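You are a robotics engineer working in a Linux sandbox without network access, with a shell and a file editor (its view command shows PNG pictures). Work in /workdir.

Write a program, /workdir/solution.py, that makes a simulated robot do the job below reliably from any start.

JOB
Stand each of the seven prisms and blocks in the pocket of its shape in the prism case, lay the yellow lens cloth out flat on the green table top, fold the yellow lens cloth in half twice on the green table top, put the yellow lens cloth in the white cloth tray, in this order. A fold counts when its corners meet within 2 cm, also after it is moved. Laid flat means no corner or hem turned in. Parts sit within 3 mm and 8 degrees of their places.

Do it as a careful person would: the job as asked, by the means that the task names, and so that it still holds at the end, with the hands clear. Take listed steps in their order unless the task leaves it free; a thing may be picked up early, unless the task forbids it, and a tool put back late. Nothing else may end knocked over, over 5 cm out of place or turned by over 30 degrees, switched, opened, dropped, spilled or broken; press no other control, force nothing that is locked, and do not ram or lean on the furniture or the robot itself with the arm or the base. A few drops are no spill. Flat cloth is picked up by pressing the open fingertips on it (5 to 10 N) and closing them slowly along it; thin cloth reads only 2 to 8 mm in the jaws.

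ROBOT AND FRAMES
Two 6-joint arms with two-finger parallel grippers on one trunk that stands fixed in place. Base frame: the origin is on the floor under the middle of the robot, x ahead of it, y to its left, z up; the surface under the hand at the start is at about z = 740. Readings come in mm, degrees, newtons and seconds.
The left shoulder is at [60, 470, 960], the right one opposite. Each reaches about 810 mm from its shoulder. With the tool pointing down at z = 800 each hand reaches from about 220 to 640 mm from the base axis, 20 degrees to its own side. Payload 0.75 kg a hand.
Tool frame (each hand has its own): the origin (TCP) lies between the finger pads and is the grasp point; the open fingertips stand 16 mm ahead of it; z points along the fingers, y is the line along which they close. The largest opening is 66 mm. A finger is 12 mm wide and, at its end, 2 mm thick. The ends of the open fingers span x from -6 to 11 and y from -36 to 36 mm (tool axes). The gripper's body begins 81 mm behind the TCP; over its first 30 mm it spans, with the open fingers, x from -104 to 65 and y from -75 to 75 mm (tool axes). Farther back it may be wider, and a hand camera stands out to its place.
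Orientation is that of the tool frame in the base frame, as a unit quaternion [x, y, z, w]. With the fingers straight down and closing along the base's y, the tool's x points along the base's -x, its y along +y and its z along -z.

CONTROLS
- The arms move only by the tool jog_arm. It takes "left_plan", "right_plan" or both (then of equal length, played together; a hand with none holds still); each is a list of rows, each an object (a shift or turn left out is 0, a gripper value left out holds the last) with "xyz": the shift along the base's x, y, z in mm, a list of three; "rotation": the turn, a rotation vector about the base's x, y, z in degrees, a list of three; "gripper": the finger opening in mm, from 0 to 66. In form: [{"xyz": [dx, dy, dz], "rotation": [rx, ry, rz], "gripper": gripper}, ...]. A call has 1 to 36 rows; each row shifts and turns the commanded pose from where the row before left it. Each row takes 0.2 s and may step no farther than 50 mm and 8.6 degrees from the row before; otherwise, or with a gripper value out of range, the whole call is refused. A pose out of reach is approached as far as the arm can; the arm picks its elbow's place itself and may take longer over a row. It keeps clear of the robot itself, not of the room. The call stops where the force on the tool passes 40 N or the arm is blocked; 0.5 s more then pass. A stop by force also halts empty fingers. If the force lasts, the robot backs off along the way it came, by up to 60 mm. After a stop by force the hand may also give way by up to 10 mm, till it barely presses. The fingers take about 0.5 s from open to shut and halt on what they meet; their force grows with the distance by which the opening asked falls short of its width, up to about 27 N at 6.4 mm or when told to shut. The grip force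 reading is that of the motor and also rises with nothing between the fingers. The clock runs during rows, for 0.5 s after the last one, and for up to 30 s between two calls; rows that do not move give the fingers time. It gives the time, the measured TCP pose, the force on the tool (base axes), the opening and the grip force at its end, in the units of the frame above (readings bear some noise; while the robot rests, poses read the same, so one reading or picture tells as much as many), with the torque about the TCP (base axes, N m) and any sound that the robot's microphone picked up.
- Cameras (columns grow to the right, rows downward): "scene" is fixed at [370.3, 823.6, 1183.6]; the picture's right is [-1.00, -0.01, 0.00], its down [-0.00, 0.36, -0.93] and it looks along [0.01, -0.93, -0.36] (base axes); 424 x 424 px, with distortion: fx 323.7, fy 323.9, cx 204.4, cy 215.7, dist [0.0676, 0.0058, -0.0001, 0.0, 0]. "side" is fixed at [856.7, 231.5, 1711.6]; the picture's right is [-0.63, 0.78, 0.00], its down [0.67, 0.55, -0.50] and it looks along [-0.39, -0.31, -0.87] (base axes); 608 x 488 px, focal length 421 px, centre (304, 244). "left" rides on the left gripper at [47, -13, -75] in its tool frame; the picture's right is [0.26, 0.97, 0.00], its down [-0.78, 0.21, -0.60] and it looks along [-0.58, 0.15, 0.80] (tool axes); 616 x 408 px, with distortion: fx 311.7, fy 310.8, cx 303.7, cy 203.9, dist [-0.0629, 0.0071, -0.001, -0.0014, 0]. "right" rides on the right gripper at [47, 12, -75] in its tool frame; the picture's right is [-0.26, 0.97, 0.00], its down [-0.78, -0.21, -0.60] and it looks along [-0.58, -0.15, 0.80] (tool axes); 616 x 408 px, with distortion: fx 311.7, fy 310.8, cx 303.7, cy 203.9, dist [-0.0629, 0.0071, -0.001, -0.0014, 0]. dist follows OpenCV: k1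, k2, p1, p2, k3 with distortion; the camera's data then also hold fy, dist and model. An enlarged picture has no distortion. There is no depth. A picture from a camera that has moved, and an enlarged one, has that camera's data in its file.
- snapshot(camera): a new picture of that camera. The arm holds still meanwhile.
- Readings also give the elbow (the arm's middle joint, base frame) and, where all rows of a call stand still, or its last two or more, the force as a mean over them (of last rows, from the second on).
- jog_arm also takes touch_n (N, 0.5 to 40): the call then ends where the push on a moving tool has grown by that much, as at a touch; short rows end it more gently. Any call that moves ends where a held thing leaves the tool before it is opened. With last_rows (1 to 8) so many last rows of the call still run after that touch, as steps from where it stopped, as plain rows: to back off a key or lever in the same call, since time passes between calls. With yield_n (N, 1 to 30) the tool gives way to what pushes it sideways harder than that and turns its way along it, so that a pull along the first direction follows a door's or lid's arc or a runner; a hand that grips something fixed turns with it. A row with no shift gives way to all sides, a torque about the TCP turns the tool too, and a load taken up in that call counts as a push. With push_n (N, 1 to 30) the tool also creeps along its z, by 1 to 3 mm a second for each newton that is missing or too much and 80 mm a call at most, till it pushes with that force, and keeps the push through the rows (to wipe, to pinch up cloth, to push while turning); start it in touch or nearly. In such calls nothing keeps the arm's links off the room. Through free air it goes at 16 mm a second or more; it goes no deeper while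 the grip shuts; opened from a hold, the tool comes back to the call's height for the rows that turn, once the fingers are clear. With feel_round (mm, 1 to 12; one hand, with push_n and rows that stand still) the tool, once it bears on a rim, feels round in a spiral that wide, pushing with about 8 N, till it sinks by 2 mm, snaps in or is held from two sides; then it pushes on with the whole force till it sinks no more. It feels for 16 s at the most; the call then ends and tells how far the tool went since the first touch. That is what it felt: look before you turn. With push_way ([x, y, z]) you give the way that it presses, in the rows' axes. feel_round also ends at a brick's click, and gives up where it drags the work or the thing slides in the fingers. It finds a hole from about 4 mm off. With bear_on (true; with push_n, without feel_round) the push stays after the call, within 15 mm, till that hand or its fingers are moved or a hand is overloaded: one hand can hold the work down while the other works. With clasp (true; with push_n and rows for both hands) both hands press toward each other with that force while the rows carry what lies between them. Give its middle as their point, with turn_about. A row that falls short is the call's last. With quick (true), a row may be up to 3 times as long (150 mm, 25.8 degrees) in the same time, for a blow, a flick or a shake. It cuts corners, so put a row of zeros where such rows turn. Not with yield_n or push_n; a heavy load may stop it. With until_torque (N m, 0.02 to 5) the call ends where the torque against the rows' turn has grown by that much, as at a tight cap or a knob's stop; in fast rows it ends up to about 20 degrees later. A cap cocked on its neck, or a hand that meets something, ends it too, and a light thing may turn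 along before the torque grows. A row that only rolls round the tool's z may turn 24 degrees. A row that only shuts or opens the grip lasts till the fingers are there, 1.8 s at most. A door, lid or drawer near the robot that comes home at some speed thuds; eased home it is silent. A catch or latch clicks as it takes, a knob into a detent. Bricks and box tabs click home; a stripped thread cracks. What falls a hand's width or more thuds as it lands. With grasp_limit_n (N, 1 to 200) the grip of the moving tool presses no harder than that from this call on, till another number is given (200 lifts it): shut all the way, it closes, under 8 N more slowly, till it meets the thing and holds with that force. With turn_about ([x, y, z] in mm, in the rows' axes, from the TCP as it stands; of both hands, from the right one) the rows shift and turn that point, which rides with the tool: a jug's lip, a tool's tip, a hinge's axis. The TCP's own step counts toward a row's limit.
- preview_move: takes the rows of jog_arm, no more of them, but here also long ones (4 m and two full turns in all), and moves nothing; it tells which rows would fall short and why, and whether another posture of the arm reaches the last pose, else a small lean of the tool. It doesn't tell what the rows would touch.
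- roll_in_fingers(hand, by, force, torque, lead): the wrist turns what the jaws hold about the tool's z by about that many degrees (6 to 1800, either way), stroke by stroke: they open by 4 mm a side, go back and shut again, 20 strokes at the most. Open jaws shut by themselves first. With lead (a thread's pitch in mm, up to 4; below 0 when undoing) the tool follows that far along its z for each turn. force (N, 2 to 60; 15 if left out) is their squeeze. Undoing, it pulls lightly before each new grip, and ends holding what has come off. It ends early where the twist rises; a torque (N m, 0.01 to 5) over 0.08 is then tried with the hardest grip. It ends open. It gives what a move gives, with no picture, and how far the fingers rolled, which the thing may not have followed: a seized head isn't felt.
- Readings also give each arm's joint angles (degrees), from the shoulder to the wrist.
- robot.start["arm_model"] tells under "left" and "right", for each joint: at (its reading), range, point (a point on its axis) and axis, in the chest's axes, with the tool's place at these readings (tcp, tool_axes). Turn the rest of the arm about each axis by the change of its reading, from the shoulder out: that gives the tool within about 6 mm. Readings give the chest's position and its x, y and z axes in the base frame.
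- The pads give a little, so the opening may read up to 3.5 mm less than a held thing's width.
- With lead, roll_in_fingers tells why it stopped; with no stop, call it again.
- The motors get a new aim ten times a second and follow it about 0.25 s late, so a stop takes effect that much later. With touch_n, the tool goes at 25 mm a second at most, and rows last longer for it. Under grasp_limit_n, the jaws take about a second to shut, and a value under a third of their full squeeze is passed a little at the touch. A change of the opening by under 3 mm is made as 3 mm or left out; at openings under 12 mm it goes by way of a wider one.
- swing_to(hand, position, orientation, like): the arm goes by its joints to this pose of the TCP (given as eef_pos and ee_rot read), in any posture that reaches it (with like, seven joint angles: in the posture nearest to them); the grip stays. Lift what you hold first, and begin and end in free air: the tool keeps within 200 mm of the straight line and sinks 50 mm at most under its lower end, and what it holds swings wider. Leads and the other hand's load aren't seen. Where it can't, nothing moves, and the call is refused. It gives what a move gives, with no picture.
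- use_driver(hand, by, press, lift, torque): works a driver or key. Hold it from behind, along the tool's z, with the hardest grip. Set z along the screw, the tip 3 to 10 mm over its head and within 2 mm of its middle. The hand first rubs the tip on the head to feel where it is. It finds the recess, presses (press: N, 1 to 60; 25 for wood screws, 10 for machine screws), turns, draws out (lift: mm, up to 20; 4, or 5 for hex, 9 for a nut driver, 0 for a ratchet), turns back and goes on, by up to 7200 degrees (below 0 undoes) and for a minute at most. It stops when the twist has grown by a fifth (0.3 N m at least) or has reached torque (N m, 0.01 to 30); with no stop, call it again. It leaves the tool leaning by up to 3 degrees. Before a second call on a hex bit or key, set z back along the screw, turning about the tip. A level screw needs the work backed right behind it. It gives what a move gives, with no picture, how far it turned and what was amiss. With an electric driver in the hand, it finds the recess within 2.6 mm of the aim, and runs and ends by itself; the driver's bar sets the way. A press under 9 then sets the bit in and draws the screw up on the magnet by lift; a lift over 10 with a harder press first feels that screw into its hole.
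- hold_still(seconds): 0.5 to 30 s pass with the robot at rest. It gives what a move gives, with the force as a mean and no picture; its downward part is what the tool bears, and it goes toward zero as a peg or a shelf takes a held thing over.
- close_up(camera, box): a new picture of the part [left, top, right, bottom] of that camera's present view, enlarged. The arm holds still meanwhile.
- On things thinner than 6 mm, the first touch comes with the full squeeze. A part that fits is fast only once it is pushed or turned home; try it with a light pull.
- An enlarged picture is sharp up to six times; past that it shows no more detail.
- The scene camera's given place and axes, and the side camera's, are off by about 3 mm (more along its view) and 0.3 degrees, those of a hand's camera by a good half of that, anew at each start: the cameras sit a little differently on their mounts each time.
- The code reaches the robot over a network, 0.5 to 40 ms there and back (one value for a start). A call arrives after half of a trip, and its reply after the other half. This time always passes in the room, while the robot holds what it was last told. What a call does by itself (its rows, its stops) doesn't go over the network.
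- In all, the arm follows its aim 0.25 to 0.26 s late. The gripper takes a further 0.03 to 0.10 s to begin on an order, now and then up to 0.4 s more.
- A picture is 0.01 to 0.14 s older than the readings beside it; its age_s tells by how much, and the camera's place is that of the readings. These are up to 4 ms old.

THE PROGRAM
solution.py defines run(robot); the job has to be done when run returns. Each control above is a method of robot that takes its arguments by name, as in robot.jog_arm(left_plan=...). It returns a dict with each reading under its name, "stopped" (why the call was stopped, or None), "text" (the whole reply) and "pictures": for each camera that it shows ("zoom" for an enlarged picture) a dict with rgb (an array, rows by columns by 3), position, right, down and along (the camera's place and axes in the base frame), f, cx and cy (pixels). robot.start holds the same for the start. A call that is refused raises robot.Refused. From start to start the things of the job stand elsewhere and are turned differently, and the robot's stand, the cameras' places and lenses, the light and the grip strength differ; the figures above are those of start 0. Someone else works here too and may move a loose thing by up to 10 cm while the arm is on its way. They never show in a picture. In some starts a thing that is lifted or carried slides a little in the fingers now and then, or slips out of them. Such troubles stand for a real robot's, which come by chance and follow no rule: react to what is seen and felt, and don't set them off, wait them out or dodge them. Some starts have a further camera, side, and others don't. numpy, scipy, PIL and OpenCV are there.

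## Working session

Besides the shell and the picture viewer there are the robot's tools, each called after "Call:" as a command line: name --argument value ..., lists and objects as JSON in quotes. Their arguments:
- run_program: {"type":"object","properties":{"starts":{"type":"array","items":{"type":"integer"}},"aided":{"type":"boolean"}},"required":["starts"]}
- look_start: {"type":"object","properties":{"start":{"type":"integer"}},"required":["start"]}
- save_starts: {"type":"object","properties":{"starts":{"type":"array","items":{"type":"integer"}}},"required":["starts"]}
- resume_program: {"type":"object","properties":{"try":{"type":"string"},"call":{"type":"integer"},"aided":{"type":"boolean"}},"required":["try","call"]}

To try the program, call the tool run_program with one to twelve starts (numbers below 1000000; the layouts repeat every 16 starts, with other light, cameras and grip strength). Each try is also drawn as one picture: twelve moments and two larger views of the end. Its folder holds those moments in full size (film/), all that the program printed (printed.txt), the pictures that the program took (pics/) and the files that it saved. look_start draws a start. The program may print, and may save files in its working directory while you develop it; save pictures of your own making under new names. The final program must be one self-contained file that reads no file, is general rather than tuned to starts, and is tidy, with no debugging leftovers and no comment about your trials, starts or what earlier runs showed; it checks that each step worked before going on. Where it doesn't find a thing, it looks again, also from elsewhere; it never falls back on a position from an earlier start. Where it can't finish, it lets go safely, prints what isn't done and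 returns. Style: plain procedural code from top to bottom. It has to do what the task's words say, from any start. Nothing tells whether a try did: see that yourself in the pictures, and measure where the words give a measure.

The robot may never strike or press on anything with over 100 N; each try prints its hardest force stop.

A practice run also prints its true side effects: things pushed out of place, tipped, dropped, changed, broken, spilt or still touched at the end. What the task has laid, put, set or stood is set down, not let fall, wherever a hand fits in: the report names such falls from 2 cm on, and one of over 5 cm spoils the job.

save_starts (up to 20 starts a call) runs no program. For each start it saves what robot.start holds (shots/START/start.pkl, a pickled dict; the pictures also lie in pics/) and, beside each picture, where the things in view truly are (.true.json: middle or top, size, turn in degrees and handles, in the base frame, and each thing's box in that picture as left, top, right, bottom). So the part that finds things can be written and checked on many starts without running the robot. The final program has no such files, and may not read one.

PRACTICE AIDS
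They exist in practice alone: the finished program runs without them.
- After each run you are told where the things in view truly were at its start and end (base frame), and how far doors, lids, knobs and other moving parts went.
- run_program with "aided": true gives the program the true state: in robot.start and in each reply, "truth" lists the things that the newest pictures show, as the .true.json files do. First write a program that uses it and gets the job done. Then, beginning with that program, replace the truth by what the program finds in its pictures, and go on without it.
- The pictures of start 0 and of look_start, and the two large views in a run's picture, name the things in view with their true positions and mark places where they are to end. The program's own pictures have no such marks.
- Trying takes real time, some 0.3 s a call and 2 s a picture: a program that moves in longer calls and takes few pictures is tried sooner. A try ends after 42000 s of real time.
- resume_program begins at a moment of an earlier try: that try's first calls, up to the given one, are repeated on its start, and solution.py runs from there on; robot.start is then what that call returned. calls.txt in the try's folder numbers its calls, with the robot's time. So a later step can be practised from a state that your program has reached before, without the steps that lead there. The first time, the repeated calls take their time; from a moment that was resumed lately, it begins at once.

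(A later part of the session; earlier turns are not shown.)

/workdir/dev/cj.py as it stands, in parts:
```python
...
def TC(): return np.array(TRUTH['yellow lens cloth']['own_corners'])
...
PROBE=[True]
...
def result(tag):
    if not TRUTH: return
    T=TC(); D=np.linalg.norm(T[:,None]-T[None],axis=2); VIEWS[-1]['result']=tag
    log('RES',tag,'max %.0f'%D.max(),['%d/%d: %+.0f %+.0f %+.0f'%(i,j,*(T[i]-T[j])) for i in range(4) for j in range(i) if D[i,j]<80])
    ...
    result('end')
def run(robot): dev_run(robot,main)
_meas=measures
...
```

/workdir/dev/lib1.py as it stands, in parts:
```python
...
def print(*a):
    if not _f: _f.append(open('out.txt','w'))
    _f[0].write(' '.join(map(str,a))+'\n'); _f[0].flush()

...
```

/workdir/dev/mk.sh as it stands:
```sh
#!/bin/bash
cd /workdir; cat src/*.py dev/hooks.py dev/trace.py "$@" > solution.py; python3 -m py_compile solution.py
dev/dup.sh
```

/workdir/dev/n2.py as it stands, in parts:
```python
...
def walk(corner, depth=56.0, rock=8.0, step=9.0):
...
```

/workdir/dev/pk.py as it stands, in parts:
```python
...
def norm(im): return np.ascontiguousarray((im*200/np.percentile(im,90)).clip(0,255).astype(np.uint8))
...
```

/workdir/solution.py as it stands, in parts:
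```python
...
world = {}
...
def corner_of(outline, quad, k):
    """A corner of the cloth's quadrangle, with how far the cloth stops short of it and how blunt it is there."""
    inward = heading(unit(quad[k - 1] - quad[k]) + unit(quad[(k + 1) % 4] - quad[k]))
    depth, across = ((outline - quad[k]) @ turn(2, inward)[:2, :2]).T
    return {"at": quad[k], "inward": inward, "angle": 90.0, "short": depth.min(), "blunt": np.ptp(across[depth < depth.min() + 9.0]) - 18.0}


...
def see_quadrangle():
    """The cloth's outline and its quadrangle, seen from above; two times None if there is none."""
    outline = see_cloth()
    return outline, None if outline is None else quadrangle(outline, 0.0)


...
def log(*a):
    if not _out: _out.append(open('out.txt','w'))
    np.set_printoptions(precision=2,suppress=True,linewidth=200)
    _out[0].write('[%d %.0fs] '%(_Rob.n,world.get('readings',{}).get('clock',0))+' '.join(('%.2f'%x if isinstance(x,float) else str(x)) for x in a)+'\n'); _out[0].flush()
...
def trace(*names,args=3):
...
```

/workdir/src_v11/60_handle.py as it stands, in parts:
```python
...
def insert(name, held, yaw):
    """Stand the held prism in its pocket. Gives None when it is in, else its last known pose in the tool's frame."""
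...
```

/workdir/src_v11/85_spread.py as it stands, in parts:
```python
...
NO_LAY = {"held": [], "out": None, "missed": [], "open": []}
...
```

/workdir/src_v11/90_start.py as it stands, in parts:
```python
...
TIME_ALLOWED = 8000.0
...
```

```bash
cd /workdir && cat src/80_fold.py src/85_spread.py
```

```text
# ---------------------------------------------------------------- handling the cloth

TIP = np.array([0.0, 0.0, 16.0])
ACROSS = {"left": -1.0, "right": 1.0}
# A pinch has one fingertip on the cloth and ploughs a corner or hem up to it with the other. Its tries for one
# ply and for two: the opening, how far inside the cloth its middle lies, and how much lower the outer fingertip is.
CLOTH_PINCHES = {1: [(32.0, 9.0, 1.0), (36.0, 14.0, 1.0), (32.0, 23.0, 0.0)],
                 2: [(40.0, 13.0, 1.8), (42.0, 14.0, 2.4), (46.0, 17.0, 1.2)]}
TOP_PINCH = 2


def tip(hand):
    return apply(tool(hand), TIP)


def tip_pose(point, yaw, lean):
    """The pose that puts the lower part of the fingertips on a point."""
    R = pointing(yaw, lean)
    return point + UP * 6.0 * abs(R[2, 0]) + np.clip(lean / 6.0, -4.0, 4.0) * bearing(yaw) - R @ TIP, R


def effort(hand, pose):
    """Joints for a pose and how awkward they are; (None, inf) out of reach."""
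    q = posture_for(hand, pose)
    if q is None:
        return None, np.inf
    beyond = np.array([q[1] - 60.0, 48.0 - q[2], abs(q[3]), 40.0 - q[4], abs(q[5]) - 100.0]).clip(0)
    return q, beyond @ [2.0, 1.5, 0.1, 1.0, 0.3]


def arm_points(hand, q):
    """Points on a hand's body and its forearm."""
    pose, (_, elbow, wrist) = tool_at(hand, q), chain(hand, q)
    forearm = [box_corners(point, [25.0] * 3) for point in np.linspace(wrist, elbow, 6)]
    return np.concatenate([apply(pose, BODY_CORNERS), apply(pose, BODY[:, 0]), [apply(pose, TIP)], *forearm])


def apart(ways):
    """How much room both hands leave each other in these stances."""
    for hand, way in ways.items():
        if "points" not in way:
            way["points"] = arm_points(hand, way["q"])
    return min(clearance(ways[a]["pose"], ways[a]["gape"], ways[b]["points"]) for a, b in (HANDS, HANDS[::-1]))


def things():
    """Points on the tray's rim, on the case and on the prisms."""
    rim = along_outline(SQUARE * TRAY_SIDE, 6.0, 0.0)[0]
    return np.concatenate([apply(world["tray"], rim + z * UP) for z in (8.0, TRAY_HEIGHT - 3.0)] + [obstacles(None)])


def stances(hand, options, gape=0.0):
    """From (point, yaw, lean, cost), the ways in which a hand can have its fingertips there; the best first."""
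    ways, points = [], things()
    for point, yaw, lean, cost in options:
        pose = tip_pose(point, yaw, lean)
        q, awkward = effort(hand, pose)
        if q is not None:
            room = clearance(pose, gape, points[np.abs(points - pose[0]).max(axis=1) < 170.0])
            cost += awkward + 0.25 * abs(lean - 15.0) + 3.0 * max(0.0, 14.0 - room)
            if room > 4.0:
                ways.append({"cost": cost, "point": point, "yaw": yaw, "lean": lean, "gape": gape, "pose": pose, "q": q})
    return sorted(ways, key=lambda way: way["cost"])


def joint_stances(options):
    """Choices from each hand's stances that keep the hands apart; the best first."""
    choices = itertools.product(*(ways[:36] for ways in options.values()))
    for choice in sorted(choices, key=lambda ways: sum(way["cost"] for way in ways)):
        if len(choice) == 1 or apart(dict(zip(options, choice))) > 30.0:
            yield dict(zip(options, choice))


def closing_way(corner, yaw):
    """The heading from the outer finger to the inner one."""
    return corner["inward"] + wrap(yaw + 90.0 - corner["inward"], 180.0)


def pinch_point(corner, depth):
    return lifted(corner["at"], TABLE_Z) + depth * bearing(corner["inward"])


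def hover_joints(hand, way):
    """Joints that hold a hand over its stance, so that its camera has the spot in plain view; None out of reach."""
    for back, rise in ((35.0, 70.0), (15.0, 55.0), (0.0, 40.0)):
        point = way["point"] + rise * UP - (back + 0.85 * rise * np.tan(np.radians(way["lean"]))) * bearing(way["yaw"])
        q = joints_for(hand, tip_pose(point, way["yaw"], way["lean"]), way["q"], 0.5)
        if q is not None:
            return q
    return None


def pinch_stances(hand, corner, penalty=lambda yaw: 0.0):
    """Stances for pinching a corner or a spot of a hem; `penalty` weighs the hand's heading."""
    (gape, depth, drop), found = CLOTH_PINCHES[corner.get("plies", 1)][0], []
    options = [(pinch_point(corner, depth), yaw, lean, 0.1 * abs(off) + penalty(yaw))
               for off, side, lean in itertools.product(range(-45, 46, 15), (-90, 90), (-30, -15, 0, 15, 30, 40, 47))
               for yaw in [wrap(corner["inward"] + off + side)]]
    for way in stances(hand, options, gape)[:45]:
        way.update(corner=corner, hover=hover_joints(hand, way))
        way["cost"] += effort(hand, pinch_pose(way, -6.0, drop))[1] - effort(hand, way["pose"])[1]
        found += [way] * bool(way["hover"] is not None and way["cost"] < np.inf)
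    return sorted(found, key=lambda way: way["cost"])


def has_cloth(hand):
    return 0.8 < opening(hand) < 14.0


def sharpened(corner, view):
    """A corner as a close view shows it, but no farther off, as a raised one seems to be; None if it is not there."""
    cloth, green, seen = chart([view], region_of(rectangle(frame_of(corner), 110.0, 110.0)))
    outline, inward = outline_of(cloth) if cloth.any() else np.zeros((0, 2)), bearing(corner["inward"])[:2]
    outline = outline[(np.linalg.norm(outline - corner["at"], axis=1) < 28.0) & (map_at(depth_in(seen), outline) > 3.0)]
    if len(outline) < 8:
        return corner if "plies" in corner and not map_at(green, [corner["at"] + 25.0 * inward])[0] else None
    away = np.linalg.norm(outline - corner["at"], axis=1)
    found = outline[(outline @ inward + 0.2 * away if corner["angle"] < 140.0 else away).argmin()]
    sight = unit(corner["at"] - view["pose"][0][:2])
    return dict(corner, at=found - max(0.0, (found - corner["at"]) @ sight - 3.0) * sight)


def inspect(chosen):
    """Take the hands over their stances, and give the corners as seen from there; None if one is not found."""
    swing_all({hand: way["hover"] for hand, way in chosen.items()}, TABLE_Z + 65.0)
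    corners = {hand: sharpened(way["corner"], look(hand)) for hand, way in chosen.items()}
    return None if None in corners.values() else corners


def roll_for(way, drop, gape):
    """The turn that makes the outer fingertip lower than the inner one by `drop`."""
    return np.degrees(drop / np.maximum(gape, 14.0))[..., None] * bearing(closing_way(way["corner"], way["yaw"]) - 90.0)


def pinch_pose(way, height, drop):
    """A stance's pose at a height, rolled so that the outer fingertip is the lower one."""
    position, R = tip_pose(way["point"] + height * UP, way["yaw"], way["lean"])
    rolled = to_matrix(roll_for(way, drop, way["gape"])) @ R
    return position + (R - rolled) @ TIP + way["gape"] / 2 * abs(rolled[2, 1]) * UP, rolled


def rub(rows, force, **options):
    """Play each hand's rows while it presses down."""
    plans = {hand + "_plan": [{}, {}] + own + [{}] for hand, own in rows.items()}
    take_readings(world["robot"].jog_arm(push_n=force, push_way=[0, 0, -1], **plans, **options))


def press_and_close(chosen):
    """Press the open fingertips on the cloth's corners and close them slowly."""
    def poses(height):
        return {hand: pinch_pose(way, height, way["drop"]) for hand, way in chosen.items()}

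    high = {hand: shifted(pose, -0.5 * chosen[hand]["lean"] * bearing(chosen[hand]["yaw"])) for hand, pose in poses(42.0).items()}
    move({hand: [high[hand], pose] for hand, pose in poses(13.0).items()}, 15.0, {hand: way["gape"] for hand, way in chosen.items()})
    settle(poses(8.0), 1.5, 2)
    if max(gap(tool(hand), pose)[0] for hand, pose in poses(8.0).items()) > 15.0:
        return
    move({hand: [pose] for hand, pose in poses(-2.0).items()}, 4.0)
    for hand, way in chosen.items():
        way["touch"] = lifted(tip(hand), TABLE_Z) + opening(hand) / 2 * bearing(closing_way(way["corner"], way["yaw"]))
    for _ in range(5):
        plans, rows = {}, int(max(opening(hand) for hand in chosen) / 4.0) + 1
        for hand, way in chosen.items():
            left = opening(hand) * (opening(hand) > 6.0)
            step = left / rows / 2 * bearing(closing_way(way["corner"], way["yaw"]))
            gapes = np.linspace(left, 0.0, rows + 1)
            plans[hand + "_plan"] = [{"gripper": left}] + [
                {"gripper": float(gape), "xyz": step.tolist(), "rotation": roll.tolist()}
                for gape, roll in zip(gapes[1:], np.diff(roll_for(way, way["drop"], gapes), axis=0))] + [{}, {}]
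        reply = take_readings(world["robot"].jog_arm(push_n=7.0, push_way=[0, 0, -1], **plans))
        if not reply["stopped"] and all(opening(hand) < 6.0 or reply[hand + "_gripper_force"] > 12.0 for hand in chosen):
            break
    if any(opening(hand) > 3.5 and world["readings"][hand + "_gripper_force"] < 12.0 for hand in chosen):
        log("EARLY", opening("left"), opening("right"))
        set_grips({hand: 0.0 for hand in chosen}, 3)


def release(hands, gape=24.0):
    """Open the fingers a little and lift them off the cloth."""
    set_grips({hand: gape for hand in hands}, 3)
    move({hand: [shifted(tool(hand), 25.0 * UP - 25.0 * tool(hand)[1][:, 2])] for hand in hands}, 10.0)


def pinch(chosen, first=0):
    """Pinch up the cloth at these stances, in another way where a hand misses. Tells whether all hands have got it."""
    empty = dict(chosen)
    for attempt in range(3):
        corners = inspect(empty)
        if corners is None:
            break
        for hand, way in empty.items():
            gape, depth, drop = CLOTH_PINCHES[way["corner"].get("plies", 1)][(first + attempt) % 3]
            way.update(corner=corners[hand], point=pinch_point(corners[hand], depth), gape=gape, depth=depth, drop=drop)
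            world[hand]["stance"] = way
        press_and_close(empty)
        empty = {hand: way for hand, way in empty.items() if not has_cloth(hand) or opening(hand) < 1.25}
        if not empty:
            return True
        release(empty)
    if len(empty) < len(chosen):
        release([hand for hand in chosen if hand not in empty])
    return False


def plan_way(ways, yaws, start):
    """Poses that lead the fingertips through points, near the headings wished for, with the hands leaning as their
    reach needs. Gives them and the last stances, or None."""
    poses, last = {hand: [] for hand in ways}, start
    for k in range(len(next(iter(ways.values())))):
        choices = {}
        for hand, way in ways.items():
            yaw, lean, most = last[hand]["yaw"], last[hand]["lean"], min(47.0 + 0.4 * (way[k][2] - TABLE_Z), 85.0)
            choices[hand] = stances(hand, [
                (way[k], yaw + spin, min(lean + tilt, most), 0.15 * (abs(spin) + abs(tilt)) + 0.4 * abs(wrap(yaw + spin - yaws[hand][k])))
                for spin in (-80, -50, -30, -15, -5, 0, 5, 15, 30, 50, 80) for tilt in (-40, -25, -10, 0, 10, 25, 40)
                if -36.0 < lean + tilt <= most + 10.0])
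        last = next(joint_stances(choices), None)
        if last is None:
            return None
        for hand, way in last.items():
            poses[hand].append(way["pose"])
    return poses, last


def lead(ways, yaws, speed=25.0):
    """Lead the fingertips through points. Tells whether they got through, still holding the cloth."""
    plan = plan_way(ways, yaws, {hand: world[hand]["stance"] for hand in ways})
    if plan is None or not all(has_cloth(hand) for hand in ways):
        return False
    for hand in ways:
        world[hand]["stance"] = plan[1][hand]
    return move(plan[0], speed) and all(has_cloth(hand) for hand in ways)


def bar():
    """Middle, heading from right to left, and length of the line between the fingertips of both hands."""
    line = tip("left") - tip("right")
    return (tip("left") + tip("right")) / 2, heading(line), np.linalg.norm(line)


def lead_bar(steps, speed=25.0):
    """Lead the line between the fingertips through steps like those of bar(); the hands turn with it."""
    ways = {hand: [middle + side * length * bearing(angle) for middle, angle, length in steps]
            for hand, side in zip(HANDS, (0.5, -0.5))}
    return lead(ways, {hand: [angle + world[hand]["to bar"] for _, angle, _ in steps] for hand in HANDS}, speed)


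def stretch(middle, angle, length, most):
    """Draw the hands apart till the cloth holds them back. Gives the length at which it is just taut."""
    while length < most and lead_bar([(middle, angle, length + 9.0)], 10.0):
        length += 9.0
        taut = bar()[2]
        if taut < length - 6.0:
            lead_bar([(middle, angle, 2 * taut - length - 6.0)], 10.0)
            return taut - 6.0
    return length


def turn_to_front(hand, corner, angle):
    """By how much a hand turns that holds a corner, on a bar with this heading, till that corner is a far one."""
    return 90.0 - angle + 90.0 * ACROSS[hand] * (wrap(corner["inward"] - angle) < 0.0)


def lay_down(end):
    """Lift the cloth by both hands, draw it taut, let it hang before the table's edge and trail it over that edge to a
    point. Tells whether it went well."""
    middle, angle, length = bar()
    for hand in HANDS:
        way, outward = world[hand]["stance"], heading(end - [0.0, ACROSS[hand] * length / 2, 0.0] - world[hand]["shoulder"])
        off = wrap(way["yaw"] + turn_to_front(hand, way["corner"], angle) - outward)
        world[hand]["to bar"] = outward + np.clip(off, -60.0, 60.0) - 90.0
    top = end + [-215.0, 0.0, 340.0]
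    rise = [(lifted(middle + t * (top - middle), TABLE_Z + z * (top[2] - TABLE_Z)), angle + t * wrap(90.0 - angle),
             length - 6.0) for t, z in ((0.0, 0.15), (0.05, 0.4), (0.2, 0.7), (0.45, 0.9), (0.7, 1.0), (1.0, 1.0))]
    if not lead_bar(rise):
        return False
    length = stretch(top, 90.0, length - 6.0, 340.0)
    for near, dip in ((187.0, 90.0), (200.0, 90.0), (215.0, 0.0), (245.0, 0.0), (290.0, 0.0))[2 if world["edge"] < 210.0 else 0:]:
        way = [(near + 35.0, 335.0), (near, 305.0), (near + 2.0, 300.0 - dip), (near + 85.0, 250.0 - dip),
               (end[0] - 170.0, 160.0 - 0.7 * dip), (end[0] - 70.0, 50.0), (end[0] - 22.0, 17.0), (end[0], 7.0)]
        log("  near", near)
        if lead_bar([(np.array([x, end[1], TABLE_Z + z]), 90.0, length) for x, z in way]):
            return True
    return False


def draping(end, out, room=np.inf):
    """The fingertips' way down that trails a hanging cloth onto the table, to lie from `end` along `out`.

    It begins no farther from `end` than `room` times the hanging length.
    """
    steps = [(1.34, 1.2), (1.22, 1.03), (0.97, 0.88), (0.6, 0.55), (0.25, 0.2), (0.08, 0.04), (0.0, 0.0)]
    return [np.maximum(end + 360.0 * min(x, room) * out + (360.0 * z + 7.0) * UP, [205.0, -np.inf, 0.0]) for x, z in steps]


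def trail(hand, way, yaw):
    """Lift the cloth by one hand till it hangs free, and trail it down this way. Tells whether it went well."""
    first = tip(hand)
    rise = [lifted(first + t * (way[0] - first), max(first[2], TABLE_Z + z * (way[0][2] - TABLE_Z)))
            for t, z in ((0.0, 0.13), (0.0, 0.4), (0.1, 0.65), (0.3, 0.9), (0.7, 1.0))]
    return lead({hand: rise + way}, {hand: [yaw] * len(rise + way)})


def trail_across(hand, place):
    """Trail the cloth along a free strip of the table that both hands reach. Gives its direction, or None."""
    blocked, lanes, shoulder = cKDTree(things()[things()[:, 0] > 200.0, :2]), [], world[hand]["shoulder"]
    for angle, x, y in itertools.product(range(0, 360, 15), (-30, 0, 30, 60), range(-90, 91, 30)):
        out = bearing(angle)
        lane = place[0] + [x, y, 0.0] + np.outer(np.linspace(-190.0, 190.0, 17), out)
        cost = (130.0 - blocked.query(lane[:, :2])[0].min()).clip(0) + 4.0 * (265.0 - lane[:, 0].min()).clip(0)
        reach = np.linalg.norm([(lane[0] - shoulder)[:2], (draping(lane[0], out)[0] - shoulder)[:2]], axis=1)
        cost += 1.5 * (reach - [680.0, 720.0]).clip(0).sum() + 0.3 * abs(lane[8, 1]) + 0.3 * abs(abs(out[1]) * 100.0 - 70.0)
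        lanes.append((cost, lane[0], out))
    lanes.sort(key=lambda lane: lane[0])
    for (_, end, out), room in itertools.product(lanes[:12:4] + lanes[20:200:30], (1.34, 1.15, 0.95)):
        if has_cloth(hand) and trail(hand, draping(end, out, room), heading(end - shoulder)):
            return out
    return None


def put_down(place):
    """Set down whatever the hands still hold, and let go of it."""
    holding = [hand for hand in HANDS if has_cloth(hand)]
    if holding and tip(holding[-1])[2] > TABLE_Z + 30.0:
        hand = max(holding, key=opening)
        other, holding = HANDS[hand == "left"], [hand]
        release([other], 66.0)
        swing(other, rest(other))
        if trail_across(hand, place) is None and has_cloth(hand):
            outward = heading(place[0] - world[hand]["shoulder"])
            low = stances(hand, [(place[0] + 20.0 * UP - back * bearing(outward), outward, lean, back)
                                 for lean in (0, 15, 30, 45) for back in (0.0, 60.0, 120.0)])
            if low:
                swing(hand, low[0]["q"], TABLE_Z + 200.0, 25.0)
    if holding:
        release(holding)


def push_tray(travel):
    """Slide the tray to the right or to the left, with the open right fingers at the middle of its side."""
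    middle, way = world["tray"][0], world["tray"][1][:, 1] * np.sign(travel[1])
    first, last = (lifted(point - TRAY_SIDE / 2 * way, TABLE_Z + 8.0) for point in (middle - 28.0 * way, middle + travel - 3.0 * way))
    points = (first + 60.0 * UP, first, first + 17.0 * way, last, last - 15.0 * way + 60.0 * UP)
    for lean, side in itertools.product((0, 15, -15, 30), (0, 180)):
        poses = [tip_pose(point, heading(way) + side, lean) for point in points]
        joints = [posture_for("right", pose) for pose in poses]
        if all(q is not None for q in joints) and np.ptp(joints, axis=0).max() < 75.0:
            return swing("right", joints[0], grip=60.0) and all(move({"right": [pose]}, 12.0) for pose in poses[1:])
    return False


# ---------------------------------------------------------------- spreading the cloth

# The record of a lay: the spots that were held, the way in which the cloth trails from them, spots missed since and,
# of a folded cloth, the open corners.
NO_LAY = {"held": [], "out": None, "missed": [], "open": []}


def spot_on(outline, k, doubt):
    """A point of an outline, described like a corner."""
    ahead, behind = outline[(k + 12) % len(outline)] - outline[k], outline[k - 12] - outline[k]
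    angle = (heading(behind) - heading(ahead)) % 360.0
    return {"at": outline[k], "inward": heading(ahead) + angle / 2, "angle": angle, "doubt": doubt}


def likely_corners(outline, last):
    """An outline's corners, with less doubt on those that the last lay makes likely to be the cloth's own."""
    corners, is_open = corners_along(outline), area_of(outline) > 0.72 * CLOTH_SIDE ** 2
    known = [(spot, doubt) for spot, doubt in last["held"] if doubt < 12.0 or is_open]
    if last["out"] is not None:
        known.append((outline[(outline @ last["out"][:2]).argmax()], 0.0))
    for spot, doubt in known:
        near = [corner for corner in corners if np.linalg.norm(corner["at"] - spot[:2]) < 32.0]
        if not near:
            near = [spot_on(outline, np.linalg.norm(outline - spot[:2], axis=1).argmin(), 40.0)]
            corners += near
        corner = min(near, key=lambda corner: corner["doubt"])
        corner["doubt"] = corner["doubt"] + 20.0 if is_open and doubt else 1.0 + 0.2 * min(corner["doubt"], 40.0)
    for corner in corners:
        corner["doubt"] += 25.0 * sum(np.linalg.norm(corner["at"] - spot) < 40.0 for spot in last["missed"])
    return corners


def pairs_along(outline, corners, spent):
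    """Pairs of spots on an outline that may be neighbouring corners of the cloth, with their doubt; the best first."""
    pairs = []
    for first in sorted(corners, key=lambda corner: corner["doubt"])[:4]:
        within = np.linalg.norm(outline - first["at"], axis=1) < 0.85 * CLOTH_SIDE
        for second in corners + [spot_on(outline, k, 50.0) for k in np.flatnonzero(within != np.roll(within, 1))]:
            span = np.linalg.norm(first["at"] - second["at"])
            doubt = first["doubt"] + min(second["doubt"], 50.0) + 0.15 * max(0.0, 275.0 - span) + 1.5 * max(0.0, span - 298.0)
            if spent and all(min(np.linalg.norm(c["at"] - spot[:2]) for spot in spent) < 55.0 for c in (first, second)):
                doubt += 70.0
            if span > 150.0 and first["doubt"] < min(second["doubt"], 35.0):
                pairs.append((doubt, first, second))
    return sorted(pairs, key=lambda pair: pair[0])


def turned_stances(pair):
    """Stances for both hands on a pair of spots that suit them also when these have become the cloth's far corners."""
    line, options = pair[0]["at"] - pair[1]["at"], {}
    for hand, corner, side in zip(HANDS, pair, (0.5, -0.5)):
        end = world["place"][0] + [CLOTH_SIDE / 2, side * np.linalg.norm(line), 0.0]
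        outward = heading(end - world[hand]["shoulder"]) - turn_to_front(hand, corner, heading(line))
        options[hand] = pinch_stances(hand, corner, lambda yaw: 0.25 * max(0.0, abs(wrap(yaw - outward)) - 45.0))
    return next(joint_stances(options), None)


def opening_hold(outline, last):
    """The stances from which a crumpled cloth is likeliest to open, of both hands or else of one; None out of reach."""
    corners = last["open"] or likely_corners(outline, last)
    spent, best = [spot for spot, _ in last["held"]], (110.0, None)
    if len(spent) == 1:
        spent.append(outline[(outline @ last["out"][:2]).argmax()])
    for doubt, *pair in pairs_along(outline, corners, spent)[:6]:
        for left, right in (pair, pair[::-1]):
            twist = abs(wrap(heading(left["at"] - right["at"]) - 90.0))
            chosen = twist < 125.0 and doubt < best[0] and turned_stances((left, right))
            if chosen:
                cost = doubt + 0.05 * twist + 0.2 * sum(way["cost"] for way in chosen.values())
                best = min(best, (cost, chosen), key=lambda option: option[0])
    if best[1] is None:
        for corner, hand in itertools.product(corners, HANDS):
            for way in pinch_stances(hand, corner)[:1]:
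                best = min(best, (corner["doubt"] + 0.3 * way["cost"] - 1e3, {hand: way}), key=lambda option: option[0])
    return best[1]


def hang_and_lay(chosen, last):
    """Pinch the cloth at these stances, let it hang and trail it onto its place. Gives a record of that lay."""
    place = world["place"]
    step_aside(hand for hand in HANDS if hand not in chosen)
    if not pinch(chosen, TOP_PINCH if last["open"] else 0):
        return dict(last, open=[], missed=last["missed"] + [way["corner"]["at"] for way in chosen.values()])
    if len(chosen) == 1:
        out = trail_across(*chosen, place)
    else:
        out = bearing(180.0) if lay_down(place[0] + [CLOTH_SIDE / 2 - 8.0, 0.0, 0.0]) else None
    held = [(tip(hand), way["corner"]["doubt"]) for hand, way in chosen.items()]
    put_down(place)
    world["cloth"] = place[0]
    return NO_LAY if out is None else {"held": held, "out": out, "missed": []}


def turn_longest_hem(outline):
    """Of a cloth with a side hem folded in, turn the longest side to the robot. Tells whether there was such a hem."""
    corners = four_corners(outline, 0.0)
    (left, near, right, far), stray = shape_of(outline, corners)
    if area_of(outline) < 0.66 * CLOTH_SIDE ** 2 or stray > 35.0 or max(left, right) < max(near, far) + 10.0:
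        return False
    swivel(pose_of(np.array([corner["at"] for corner in corners])), 90.0 if left > right else -90.0, 0.2 * (near + far))
    return True


def spread_cloth():
    """Hang the cloth from spots ever nearer to two of its corners till it lies open, and flatten it. Tells whether it
    lies flat."""
    last, slack = dict(NO_LAY, open=world.pop("open corners", [])), 0.0
    for _ in range(20):
        outline = see_cloth()
        world["last"] = last
        checkpoint("w%d" % _)
        corners = open_corners(outline)
        if corners and flatten(corners, slack):
            return True
        if corners:
            outline, last, slack = see_cloth(), NO_LAY, slack + 3.0
        if outline is not None and turn_longest_hem(outline):
            outline, last = see_cloth(), NO_LAY
        chosen = None if outline is None else opening_hold(outline, last)
        log("CHOSE", chosen and {h: (w["corner"]["at"].round().tolist(), round(w["corner"]["doubt"])) for h, w in chosen.items()})
        if chosen is None:
            return False
        last = hang_and_lay(chosen, last)
        if map_at(tray_region(), outline).any() and see_tray():
            make_room()
    return False
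```

```bash
cd /workdir && cat dev/hooks.py dev/trace.py dev/dup.sh | cut -c1-240; sed -n 1,60p dev/dry.py | cut -c1-200
```

```text
# ================= DEV HOOKS (not in the final program)
import pickle as _pk, time as _tm, traceback as _tb
VERBOSE=False; _out=[]; VIEWS=[]; MOVES=[]; TRUTH={}
def log(*a):
    if not _out: _out.append(open('out.txt','w'))
    np.set_printoptions(precision=2,suppress=True,linewidth=200)
    _out[0].write('[%d %.0fs] '%(_Rob.n,world.get('readings',{}).get('clock',0))+' '.join(('%.2f'%x if isinstance(x,float) else str(x)) for x in a)+'\n'); _out[0].flush()
class _Rob:
    n=0
    def __init__(s,r): s.r=r; s.start=r.start; s.Refused=r.Refused; s.note(r.start)
    def note(s,o):
        for t in o.get('truth') or []: TRUTH[t['name']]=t
    def __getattr__(s,name):
        def f(**k):
            o=getattr(s.r,name)(**k); _Rob.n+=1; s.note(o)
            if o.get('stopped'): log('STOPPED',name,o['stopped'][:150])
            if k.get('push_n') and VERBOSE: log('TEXT',o['text'][:900].replace('\n',' | '))
            for key in o:
                if 'short' in key: log('SHORT',key,str(o[key])[:150])
            return o
        return f
_look=look
def look(camera,around=None):
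    v=_look(camera,around); v['n']=_Rob.n
    VIEWS.append(dict(v,rgb=cv2.imencode('.png',v['rgb'].astype(np.uint8))[1],tag=world.get('tag'),truth=dict(TRUTH)))
    return v
_follow=follow
def follow(paths,grips=None,**o):
    before={h:(world[h]['q'].copy(),world[h]['slack'].copy()) for h in paths}
    r=_follow(paths,grips,**o)
    for h in paths: MOVES.append((h,before[h],np.array(paths[h]),world[h]['q'].copy(),r,o))
    return r
def dump():
    _pk.dump(dict(views=VIEWS,moves=MOVES,world={k:v for k,v in world.items() if k not in('robot','readings')},truth=TRUTH,ckpt=CKPT),open('log.pkl','wb'))
def dev_run(robot,fn):
    try: fn(_Rob(robot))
    except Exception: log(_tb.format_exc()); print("EXC",_tb.format_exc()[-200:])
    finally: log('cpu',_tm.process_time()); dump()
CKPT={}
def checkpoint(name):
    w={k:v for k,v in world.items() if k not in('robot','surveyed','lenses')}
    w['readings']={k:v for k,v in w['readings'].items() if k not in('pictures','truth')}
    w['lenses']={c:dict(v,rgb=v['rgb'].shape) for c,v in world['lenses'].items()}
    CKPT[name]=(_Rob.n,_pk.dumps(w)); log('CHECKPOINT',name,_Rob.n)
def restore(robot,blob):
    import base64,zlib
    n,b=_pk.loads(zlib.decompress(base64.b64decode(blob))); world.update(_pk.loads(b)); _Rob.n=n; world['robot']=robot
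    for v in world['lenses'].values(): v['rgb']=np.zeros(v['rgb'],np.float32)
def _short(x):
    if isinstance(x,tuple) and len(x)==2 and isinstance(x[0],np.ndarray) and x[0].shape==(3,) and getattr(x[1],'shape',0)==(3,3):
        return '<%s tilt%.0f yaw%.0f>'%(np.round(x[0],1).tolist(),np.degrees(np.arccos(np.clip(x[1][2,2],-1,1))),heading(x[1][:,0]))
    if isinstance(x,(tuple,list)): return '('+', '.join(_short(y) for y in x[:6])+')'
    if isinstance(x,dict): return 'view' if 'rgb' in x else '{'+', '.join(k[:6]+':'+_short(v) for k,v in x.items())+'}'
    if isinstance(x,np.ndarray): return str(np.round(x,1).tolist()) if x.size<13 else 'arr'+str(x.shape)
    if isinstance(x,(float,np.floating)): return '%.2f'%x
    return str(x)[:40]
_depth=[0]
def trace(*names,args=3):
    for n in names:
        def mk(n,f):
            def g(*a,**k):
                _depth[0]+=1
                try: r=f(*a,**k)
                finally: _depth[0]-=1
                log('  '*_depth[0]+n,_short(a[:args]),'->',_short(r),'open %.1f %.1f'%(opening('left'),opening('right')))
                return r
            return g
        globals()[n]=mk(n,globals()[n])
cd /workdir; cat src/*.py | grep -E "^(def |[A-Z_]+ =)" | sed -E 's/def ([a-z_0-9]+).*/\1/; s/ =.*//' | sort | uniq -d
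exec(open('/workdir/dev/off.py').read())
def log(*a): print('    ',*a)
def probe(*a): pass
def checkpoint(*a): pass
def result(*a): pass
def follow(paths,grips=None,**o):
    for h,p in paths.items():
        world[h]['q']=np.array(p[-1])
        if grips and h in grips: world['readings'][h+'_opening']=grips[h][-1]
    return True
_st=straight_track
def straight_track(*a,**k):
    r=_st(*a,**k)
    if r is None and len(a)<3: print('   !! no track',a[0],a[1][-1][0].round())
    return r
class Rob:
    def jog_arm(s,**k):
        for h in HANDS:
            rows=k.get(h+'_plan')
            if rows:
                assert len(rows)<=36; p,R=tool(h)
                for r in rows:
                    json.dumps(r); p=p+r.get('xyz',[0,0,0]); R=to_matrix(r.get('rotation',[0,0,0]))@R
                    assert np.linalg.norm(r.get('rotation',0))<=8.6
                    if 'gripper' in r: world['readings'][h+'_opening']=max(r['gripper'],2.0)
                    q=joints_for(h,(p,R),margin=0)
                    if q is None: print('   !! rub out of reach',h,p); break
                    world[h]['q']=q
def take_readings(r,c=None): return r
def setup(run):
    L=load(run); world['robot']=Rob(); world['readings']={'left_opening':66.,'right_opening':66.}; world.setdefault('edge',230.)
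    for h in HANDS: world[h]['q']=rest(h)
    return L
def sq(c,w=290.,d=290.): return rectangle((np.array(c,float),np.eye(3)),d,w)[:,:2]
```

```bash
cd /workdir && python3 - <<'E'
import sys; sys.path.insert(0,'dev'); from ed import F
F('src/85_spread.py').rep('''{"held": held, "out": out, "missed": []}\n\n\ndef turn_l''','''dict(NO_LAY, held=held, out=out)\n\n\ndef turn_l''')
E
grep -n "NO_LAY" src/*.py | cut -c1-160; cat src/82_stroke.py
```

```text
src/85_spread.py:7:NO_LAY = {"held": [], "out": None, "missed": [], "open": []}
src/85_spread.py:93:    return NO_LAY if out is None else dict(NO_LAY, held=held, out=out)
src/85_spread.py:109:    last, slack = dict(NO_LAY, open=world.pop("open corners", [])), 0.0
src/85_spread.py:118:            outline, last, slack = see_cloth(), NO_LAY, slack + 3.0
src/85_spread.py:120:            outline, last = see_cloth(), NO_LAY


# ---------------------------------------------------------------- sliding and smoothing the cloth

# One step of two fingertips that walk along the cloth, row by row: the hand's tilt, its advance and its opening.
FINGER_STEP = [(8, 0.0, 14), (8, 0.0, 14), (8, 4.5, 23), (8, 4.5, 23), (0, 4.5, 23), (0, 4.5, 23),
               (-8, 4.5, 23), (-8, 4.5, 23), (-8, 9.0, 14), (-8, 9.0, 14), (0, 9.0, 14)]


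def lift_off(hands):
    move({hand: [shifted(tool(hand), 40.0 * UP)] for hand in hands}, 10.0)
    if any(map(has_cloth, hands)):
        set_grips({hand: 30.0 for hand in hands})


def rows_through(poses):
    return [{"xyz": (b[0] - a[0]).round(3).tolist(), "rotation": to_rotvec(b[1] @ a[1].T).round(3).tolist()}
            for a, b in zip(poses, poses[1:])]


def rocked(pose, rotvec):
    """A pose turned about its fingertips."""
    R = to_matrix(rotvec) @ pose[1]
    return pose[0] + (pose[1] - R) @ TIP, R


def come_down(chosen):
    """Bring the hands over their stances and set them down gently."""
    def poses(height):
        return {hand: shifted(way["pose"], height * UP) for hand, way in chosen.items()}

    over = {hand: posture_for(hand, pose, 0.0) for hand, pose in poses(45.0).items()}
    swing_all({hand: q for hand, q in over.items() if q is not None}, TABLE_Z + 45.0, max(way["gape"] for way in chosen.values()))
    settle(poses(10.0), 1.5, 2)
    move({hand: [pose] for hand, pose in poses(0.0).items()}, 4.0)


def riding_stances(hand, frames, yaws, gape):
    """Stances on the origin of the first of some frames, from which a hand can go along with it to the others."""
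    ways = stances(hand, [(frames[0][0] + 2.0 * UP, yaw, lean, 2.0 * k)
                          for k, yaw in enumerate(yaws) for lean in (-30, -15, 0, 15, 30, 40, 47)], gape)
    points = things()
    for way in ways:
        way["own"] = compose(inverse(frames[0]), way["pose"])
        for pose in [shifted(way["pose"], 45.0 * UP)] + [shifted(compose(frame, way["own"]), -4.0 * UP) for frame in frames[1:]]:
            way["cost"] += effort(hand, pose)[1] if clearance(pose, gape, points) > 5.0 else np.inf
    return sorted((way for way in ways if way["cost"] < np.inf), key=lambda way: way["cost"])


def slide(first, last, spots):
    """Slide the cloth from one pose to another, with the fingertips of the left and the right hand on two spots of it.
    Tells whether they reach that far."""
    count = min(int(np.max(np.divide(gap(first, last), (8.0, 3.5)))) + 1, 33)
    spots, frames, options = np.c_[spots, [0.0, 0.0]], {}, {}
    for hand, spot in zip(HANDS, spots):
        taut = 3.0 * unit(spot - spots.mean(axis=0))
        frames[hand] = [compose(blend(first, last, t), (spot + t * taut, np.eye(3))) for t in np.linspace(0.0, 1.0, count + 1)]
        stages = [frames[hand][k] for k in (0, count // 2, count)]
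        outward = heading(first[1] @ stages[1][1].T @ (stages[1][0] - world[hand]["shoulder"]))
        options[hand] = riding_stances(hand, stages, outward + 20.0 * np.array([0, -1, 1, -2, 2, -3, 3, -4, 4]), 50.0)
    chosen = next(joint_stances(options), None)
    if chosen is None:
        log("NO SLIDE", first[0], last[0], spots[0], {h: len(w) for h, w in options.items()})
        return False
    come_down(chosen)
    rub({hand: rows_through([compose(frame, way["own"]) for frame in frames[hand]]) for hand, way in chosen.items()}, 2.0)
    probe("slid", [])
    world["cloth"] = last[0]
    lift_off(HANDS)
    return True


def draw(first, last):
    """Draw the open cloth from one pose to another by its leading part, as pushing would wrinkle it."""
    lead = np.clip(4.0 * (last[0] - first[0]) @ first[1][:, 0], max(-65.0, 235.0 - last[0][0]), 85.0)
    return any(slide(first, last, [(share * lead, 105.0), (share * lead, -105.0)]) for share in (1.0, 0.7, 0.3))


def swivel(first, angle, radius=120.0):
    """Turn the open cloth on its place, in two stages."""
    place, spot = world["place"], radius * bearing(90.0 - angle / 4)[:2]
    return all(slide(pose, (place[0], turn(2, 0.53 * angle)), [spot, -spot]) for pose in (first, place))


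def scrape(first):
    """Let the cloth's near hem hang over the table's edge and draw it back, which unrolls what is tucked under there."""
    place = world["place"]
    over = np.array([world["edge"] + CLOTH_SIDE / 2 - 58.0, place[0][1], TABLE_Z]), place[1]
    return draw(first, over) and draw(shifted(over, [8.0, 0.0, 0.0]), shifted(place, [15.0, 0.0, 0.0]))


def outward_stances(hand, corner, depth):
    """Stances at a depth within a corner from which a hand's fingertips can work outward over it; the best first."""
    stages, ways = [(np.array([x, 0.0, 0.0]), turn(1, tilt)) for x, tilt in ((depth, 0), (depth, 8), (depth, -8), (14, 8), (14, -8))], []
    for off in (0.0, -12.0, 12.0, -24.0, 24.0, -36.0, 36.0):
        frame = frame_of(dict(corner, inward=corner["inward"] + off))
        ways += [dict(way, axes=frame[1].T, cost=way["cost"] + abs(off)) for way in riding_stances(
            hand, [compose(frame, stage) for stage in stages], corner["inward"] + off + np.array([-90.0, 90.0]), 14.0)]
    return sorted(ways, key=lambda way: way["cost"])


def smoothing_stances(corners, depth):
    """Outward stances for as many of the hands as get to their corners."""
    options = {hand: outward_stances(hand, corner, depth) for hand, corner in corners.items()}
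    chosen = next((ways for hands in [corners] + [[hand] for hand in corners]
                   for ways in joint_stances({hand: options[hand] for hand in hands})), {})
    log("  smooth", {h: (round(w["yaw"]), w["lean"]) for h, w in chosen.items()})
    step_aside(hand for hand in HANDS if hand not in chosen)
    return chosen


def sweep(corners):
    """Unroll pinched corners: one fingertip of a hand bears on the cloth, and the other sweeps outward just above it."""
    chosen = corners and smoothing_stances(corners, 61.0)
    if not chosen:
        return
    come_down(chosen)
    gapes, rows = np.r_[14.0, 14.0, np.linspace(14.0, 64.0, 13)], {}
    for hand, way in chosen.items():
        inward, axis, _ = way["axes"]
        tilts = np.minimum(np.degrees(2.0 / gapes), 8.0)
        poses = [shifted(rocked(way["pose"], tilt * axis), (7.0 - gape / 2) * inward) for tilt, gape in zip(tilts, gapes)]
        rows[hand] = [dict(row, gripper=float(gape)) for row, gape in zip(rows_through([way["pose"]] + poses), gapes)]
    rub(rows, 4.0)
    lift_off(chosen)


def tread(corners):
    """Press corners flat: the fingertips of a hand walk outward over each, one stepping on while the other bears."""
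    chosen = corners and smoothing_stances(corners, 56.0)
    if not chosen:
        return
    come_down(chosen)
    rows = {}
    for hand, way in chosen.items():
        inward, axis, _ = way["axes"]
        rows[hand] = rows_through([way["pose"]] + [shifted(rocked(way["pose"], tilt * axis), -out * inward) for tilt, out, _ in FINGER_STEP])
        for k in (2, 8):
            rows[hand][k]["gripper"] = FINGER_STEP[k][2]
    for _ in range(2):
        rub({hand: 3 * own for hand, own in rows.items()}, 3.0)
    lift_off(chosen)


def smooth(corner):
    """Sweep a corner of several layers and tread it flat with the right hand, taking aim before either."""
    for stroke in (sweep, tread):
        for way in smoothing_stances({"right": corner}, 56.0).values():
            over = hover_joints("right", dict(way, point=pinch_point(corner, 15.0)))
            if over is not None and swing_all({"right": over}, TABLE_Z + 45.0):
                corner = find_tip("right", corner, 35.0) or corner
            rel("before " + stroke.__name__, {"right": corner})
            stroke({"right": corner})
    rel("smoothed", {"right": corner})


def open_corners(outline):
    """The corners of a cloth that lies open, though maybe not flat, counter-clockwise from the far left; else None."""
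    if outline is None:
        return None
    quad = quadrangle(outline, 0.0)
    if area_of(outline) < 0.87 * CLOTH_SIDE ** 2 or np.abs(sides_of(quad) - 283.0).max() > 32.0:
        return None
    corners = [corner_of(outline, quad, k) for k in range(4)]
    log("OPEN", [(round(c["short"]), round(c["blunt"])) for c in corners], sides_of(quad).round())
    return corners if all(-12.0 < corner["short"] < 36.0 for corner in corners) else None


def doubtful_hems(corners, slack):
    """For the left, near, right and far hem: whether it or one of its corners may be turned in."""
    blunt = np.array([corner["blunt"] + 0.5 * corner["short"] > 15.0 + slack for corner in corners])
    short = sides_of([corner["at"] for corner in corners]) < CLOTH_SIDE - 13.0 - slack
    return blunt | np.roll(blunt, -1) | np.roll(short, 1) | np.roll(short, -1)


def flatten(corners, slack):
    """Rid the open cloth of turned-in corners and hems. Tells whether it lies flat then.

    All corners are pressed flat; each hem that is still in doubt is turned toward the robot and drawn over the table's edge.
    """
    scraped, rough = np.zeros(4, bool), [(0, 3), (1, 2)]
    for _ in range(16):
        doubtful, pose = doubtful_hems(corners, slack), pose_of(np.array([corner["at"] for corner in corners]))
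        due = doubtful & ~scraped
        log("FLATTEN", doubtful * 1, scraped * 1, rough)
        if rough:
            pair = {hand: corners[k] for hand, k in zip(HANDS, rough.pop()) if corners[k]["short"] < 18.0 or scraped[1]}
            sweep({hand: corner for hand, corner in pair.items() if corner["blunt"] + 0.5 * corner["short"] > 15.0})
            tread(pair)
        elif not due.any():
            return not doubtful.any()
        elif due[1]:
            scraped[1], rough = True, [(1, 2)]
            if not scrape(pose):
                return False
        else:
            way = -1 if due[2] and not due[0] else 1
            scraped = np.roll(scraped, way)
            if not swivel(pose, 90.0 * way):
                return False
        corners = open_corners(see_cloth())
        if corners is None:
            break
    return False
```

```bash
cd /workdir && sed -i 's/^def run(robot): dev_run(robot,main)/real_run=run\ndef run(robot): dev_run(robot,main)/' dev/cj.py && cat > dev/e86.py <<'E'
# the real job, with logs; then further cycles while time is left
PROBE[0]=False
trace('pick','set_down','move_prism',args=1)
trace('stand_prisms','corners_meet','restore_tray','stow_packet',args=0)
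def measures(quad,outline,depth,length):
    r=_meas(quad,outline,depth,length); T=TC(); D=np.sort(np.linalg.norm(T[:,None]-T[None],axis=2),axis=1)
    log('   verdict',r,'true %.0f'%(D[:,1].max() if length>200 or depth>200 else D.max())); return r
def probe(tag,x):
    if tag=='spread':
        side,c,n,s=x; T=TC(); T=T[np.linalg.norm(T[:,:2]-c['at'],axis=1)<120]
        D=np.linalg.norm(T[:,None]-T[None],axis=2).max(initial=0); D2=np.linalg.norm(T[:,None,:2]-T[None,:,:2],axis=2).max(initial=0)
        where='tray' if np.linalg.norm(c['at']-world['tray'][0][:2])<150 else 'packet' if len(T)>2 else 'strip'
        VIEWS[-1]['peek']=('peek '+where,0,int(side),52,c,None); log('SPREAD',where,int(side),'tips',n,'est',np.round(s),'true %.0f/%.0f'%(D,D2))
_sc2=see_cloth
def see_cloth():
    if world['readings']['clock']>LIMIT+100 and world.get('phase')=='spread': raise RuntimeError('time')
    return _sc2()
_spr=spread_cloth
def spread_cloth():
    world['phase']='spread'; r=_spr(); world['phase']='fold'; return r
_fs=fold_and_stow
def fold_and_stow(within):
    r=_fs(within)
    if r==3:
        log('ACCEPTED'); result('end')
        if world['readings']['clock']<TIME_ALLOWED:
            o,q=see_quadrangle(); world['open corners']=[dict(corner_of(o,q,1),doubt=0.0)]; return 1
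    return r
LIMIT=2000; TIME_ALLOWED=LIMIT-300
main=real_run
E
dev/mk.sh dev/cj.py dev/e86.py && cat > dev/names.py <<'E'
import ast,sys,builtins
src=open(sys.argv[1]).read(); t=ast.parse(src)
glob=set(dir(builtins))
for n in ast.walk(t):
    if isinstance(n,(ast.Import,ast.ImportFrom)): glob|={(a.asname or a.name).split('.')[0] for a in n.names}
defs={}
for n in t.body:
    if isinstance(n,(ast.FunctionDef,ast.ClassDef)): glob.add(n.name); defs[n.name]=n
    elif isinstance(n,(ast.Import,ast.ImportFrom)):
        for a in n.names: defs[(a.asname or a.name).split('.')[0]]=n
    else:
        for m in ast.walk(n):
            if isinstance(m,ast.Name) and isinstance(m.ctx,ast.Store): glob.add(m.id); defs[m.id]=n
used=set(m.id for m in ast.walk(t) if isinstance(m,ast.Name) and isinstance(m.ctx,ast.Load))
for n in t.body:
    if isinstance(n,ast.FunctionDef):
        loc=set(); 
        for m in ast.walk(n):
            if isinstance(m,ast.Name) and isinstance(m.ctx,ast.Store): loc.add(m.id)
            if isinstance(m,ast.arg): loc.add(m.arg)
            if isinstance(m,ast.FunctionDef): loc.add(m.name)
            if isinstance(m,ast.ExceptHandler) and m.name: loc.add(m.name)
        ld={m.id for m in ast.walk(n) if isinstance(m,ast.Name) and isinstance(m.ctx,ast.Load)}
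        if ld-loc-glob: print('UNDEFINED',n.name,ld-loc-glob)
        if len(sys.argv)>2:
            u=loc-ld-{'_',n.name}
            if u: print('unused local',n.name,u)
            sh=(loc-{n.name})&set(defs)
            if sh and len(sys.argv)>3: print('shadows',n.name,sh)
if len(sys.argv)>2: print('unused:',[d for d in defs if d not in used and d!='run'])
E
python3 dev/names.py solution.py
cat > dev/final.py <<'E'
# build the stripped program
import glob,re,sys
out=[]
for f in sorted(glob.glob('/workdir/src/*.py')):
    for l in open(f):
        if re.match(r'\s*(log|probe|result|rel|checkpoint)\(|\s*world\["last"\]',l): continue
        out.append(l)
open(sys.argv[1] if len(sys.argv)>1 else '/workdir/solution.py','w').write(''.join(out))
E
python3 dev/final.py /tmp/fin.py && python3 -m py_compile /tmp/fin.py && python3 dev/names.py /tmp/fin.py u; awk 'length>120' /tmp/fin.py | wc -l;  awk 'length>140' /tmp/fin.py | wc -l; wc /tmp/fin.py
```

```text
unused: ['on_plane']
44
2
  2836  18105 139243 /tmp/fin.py
```

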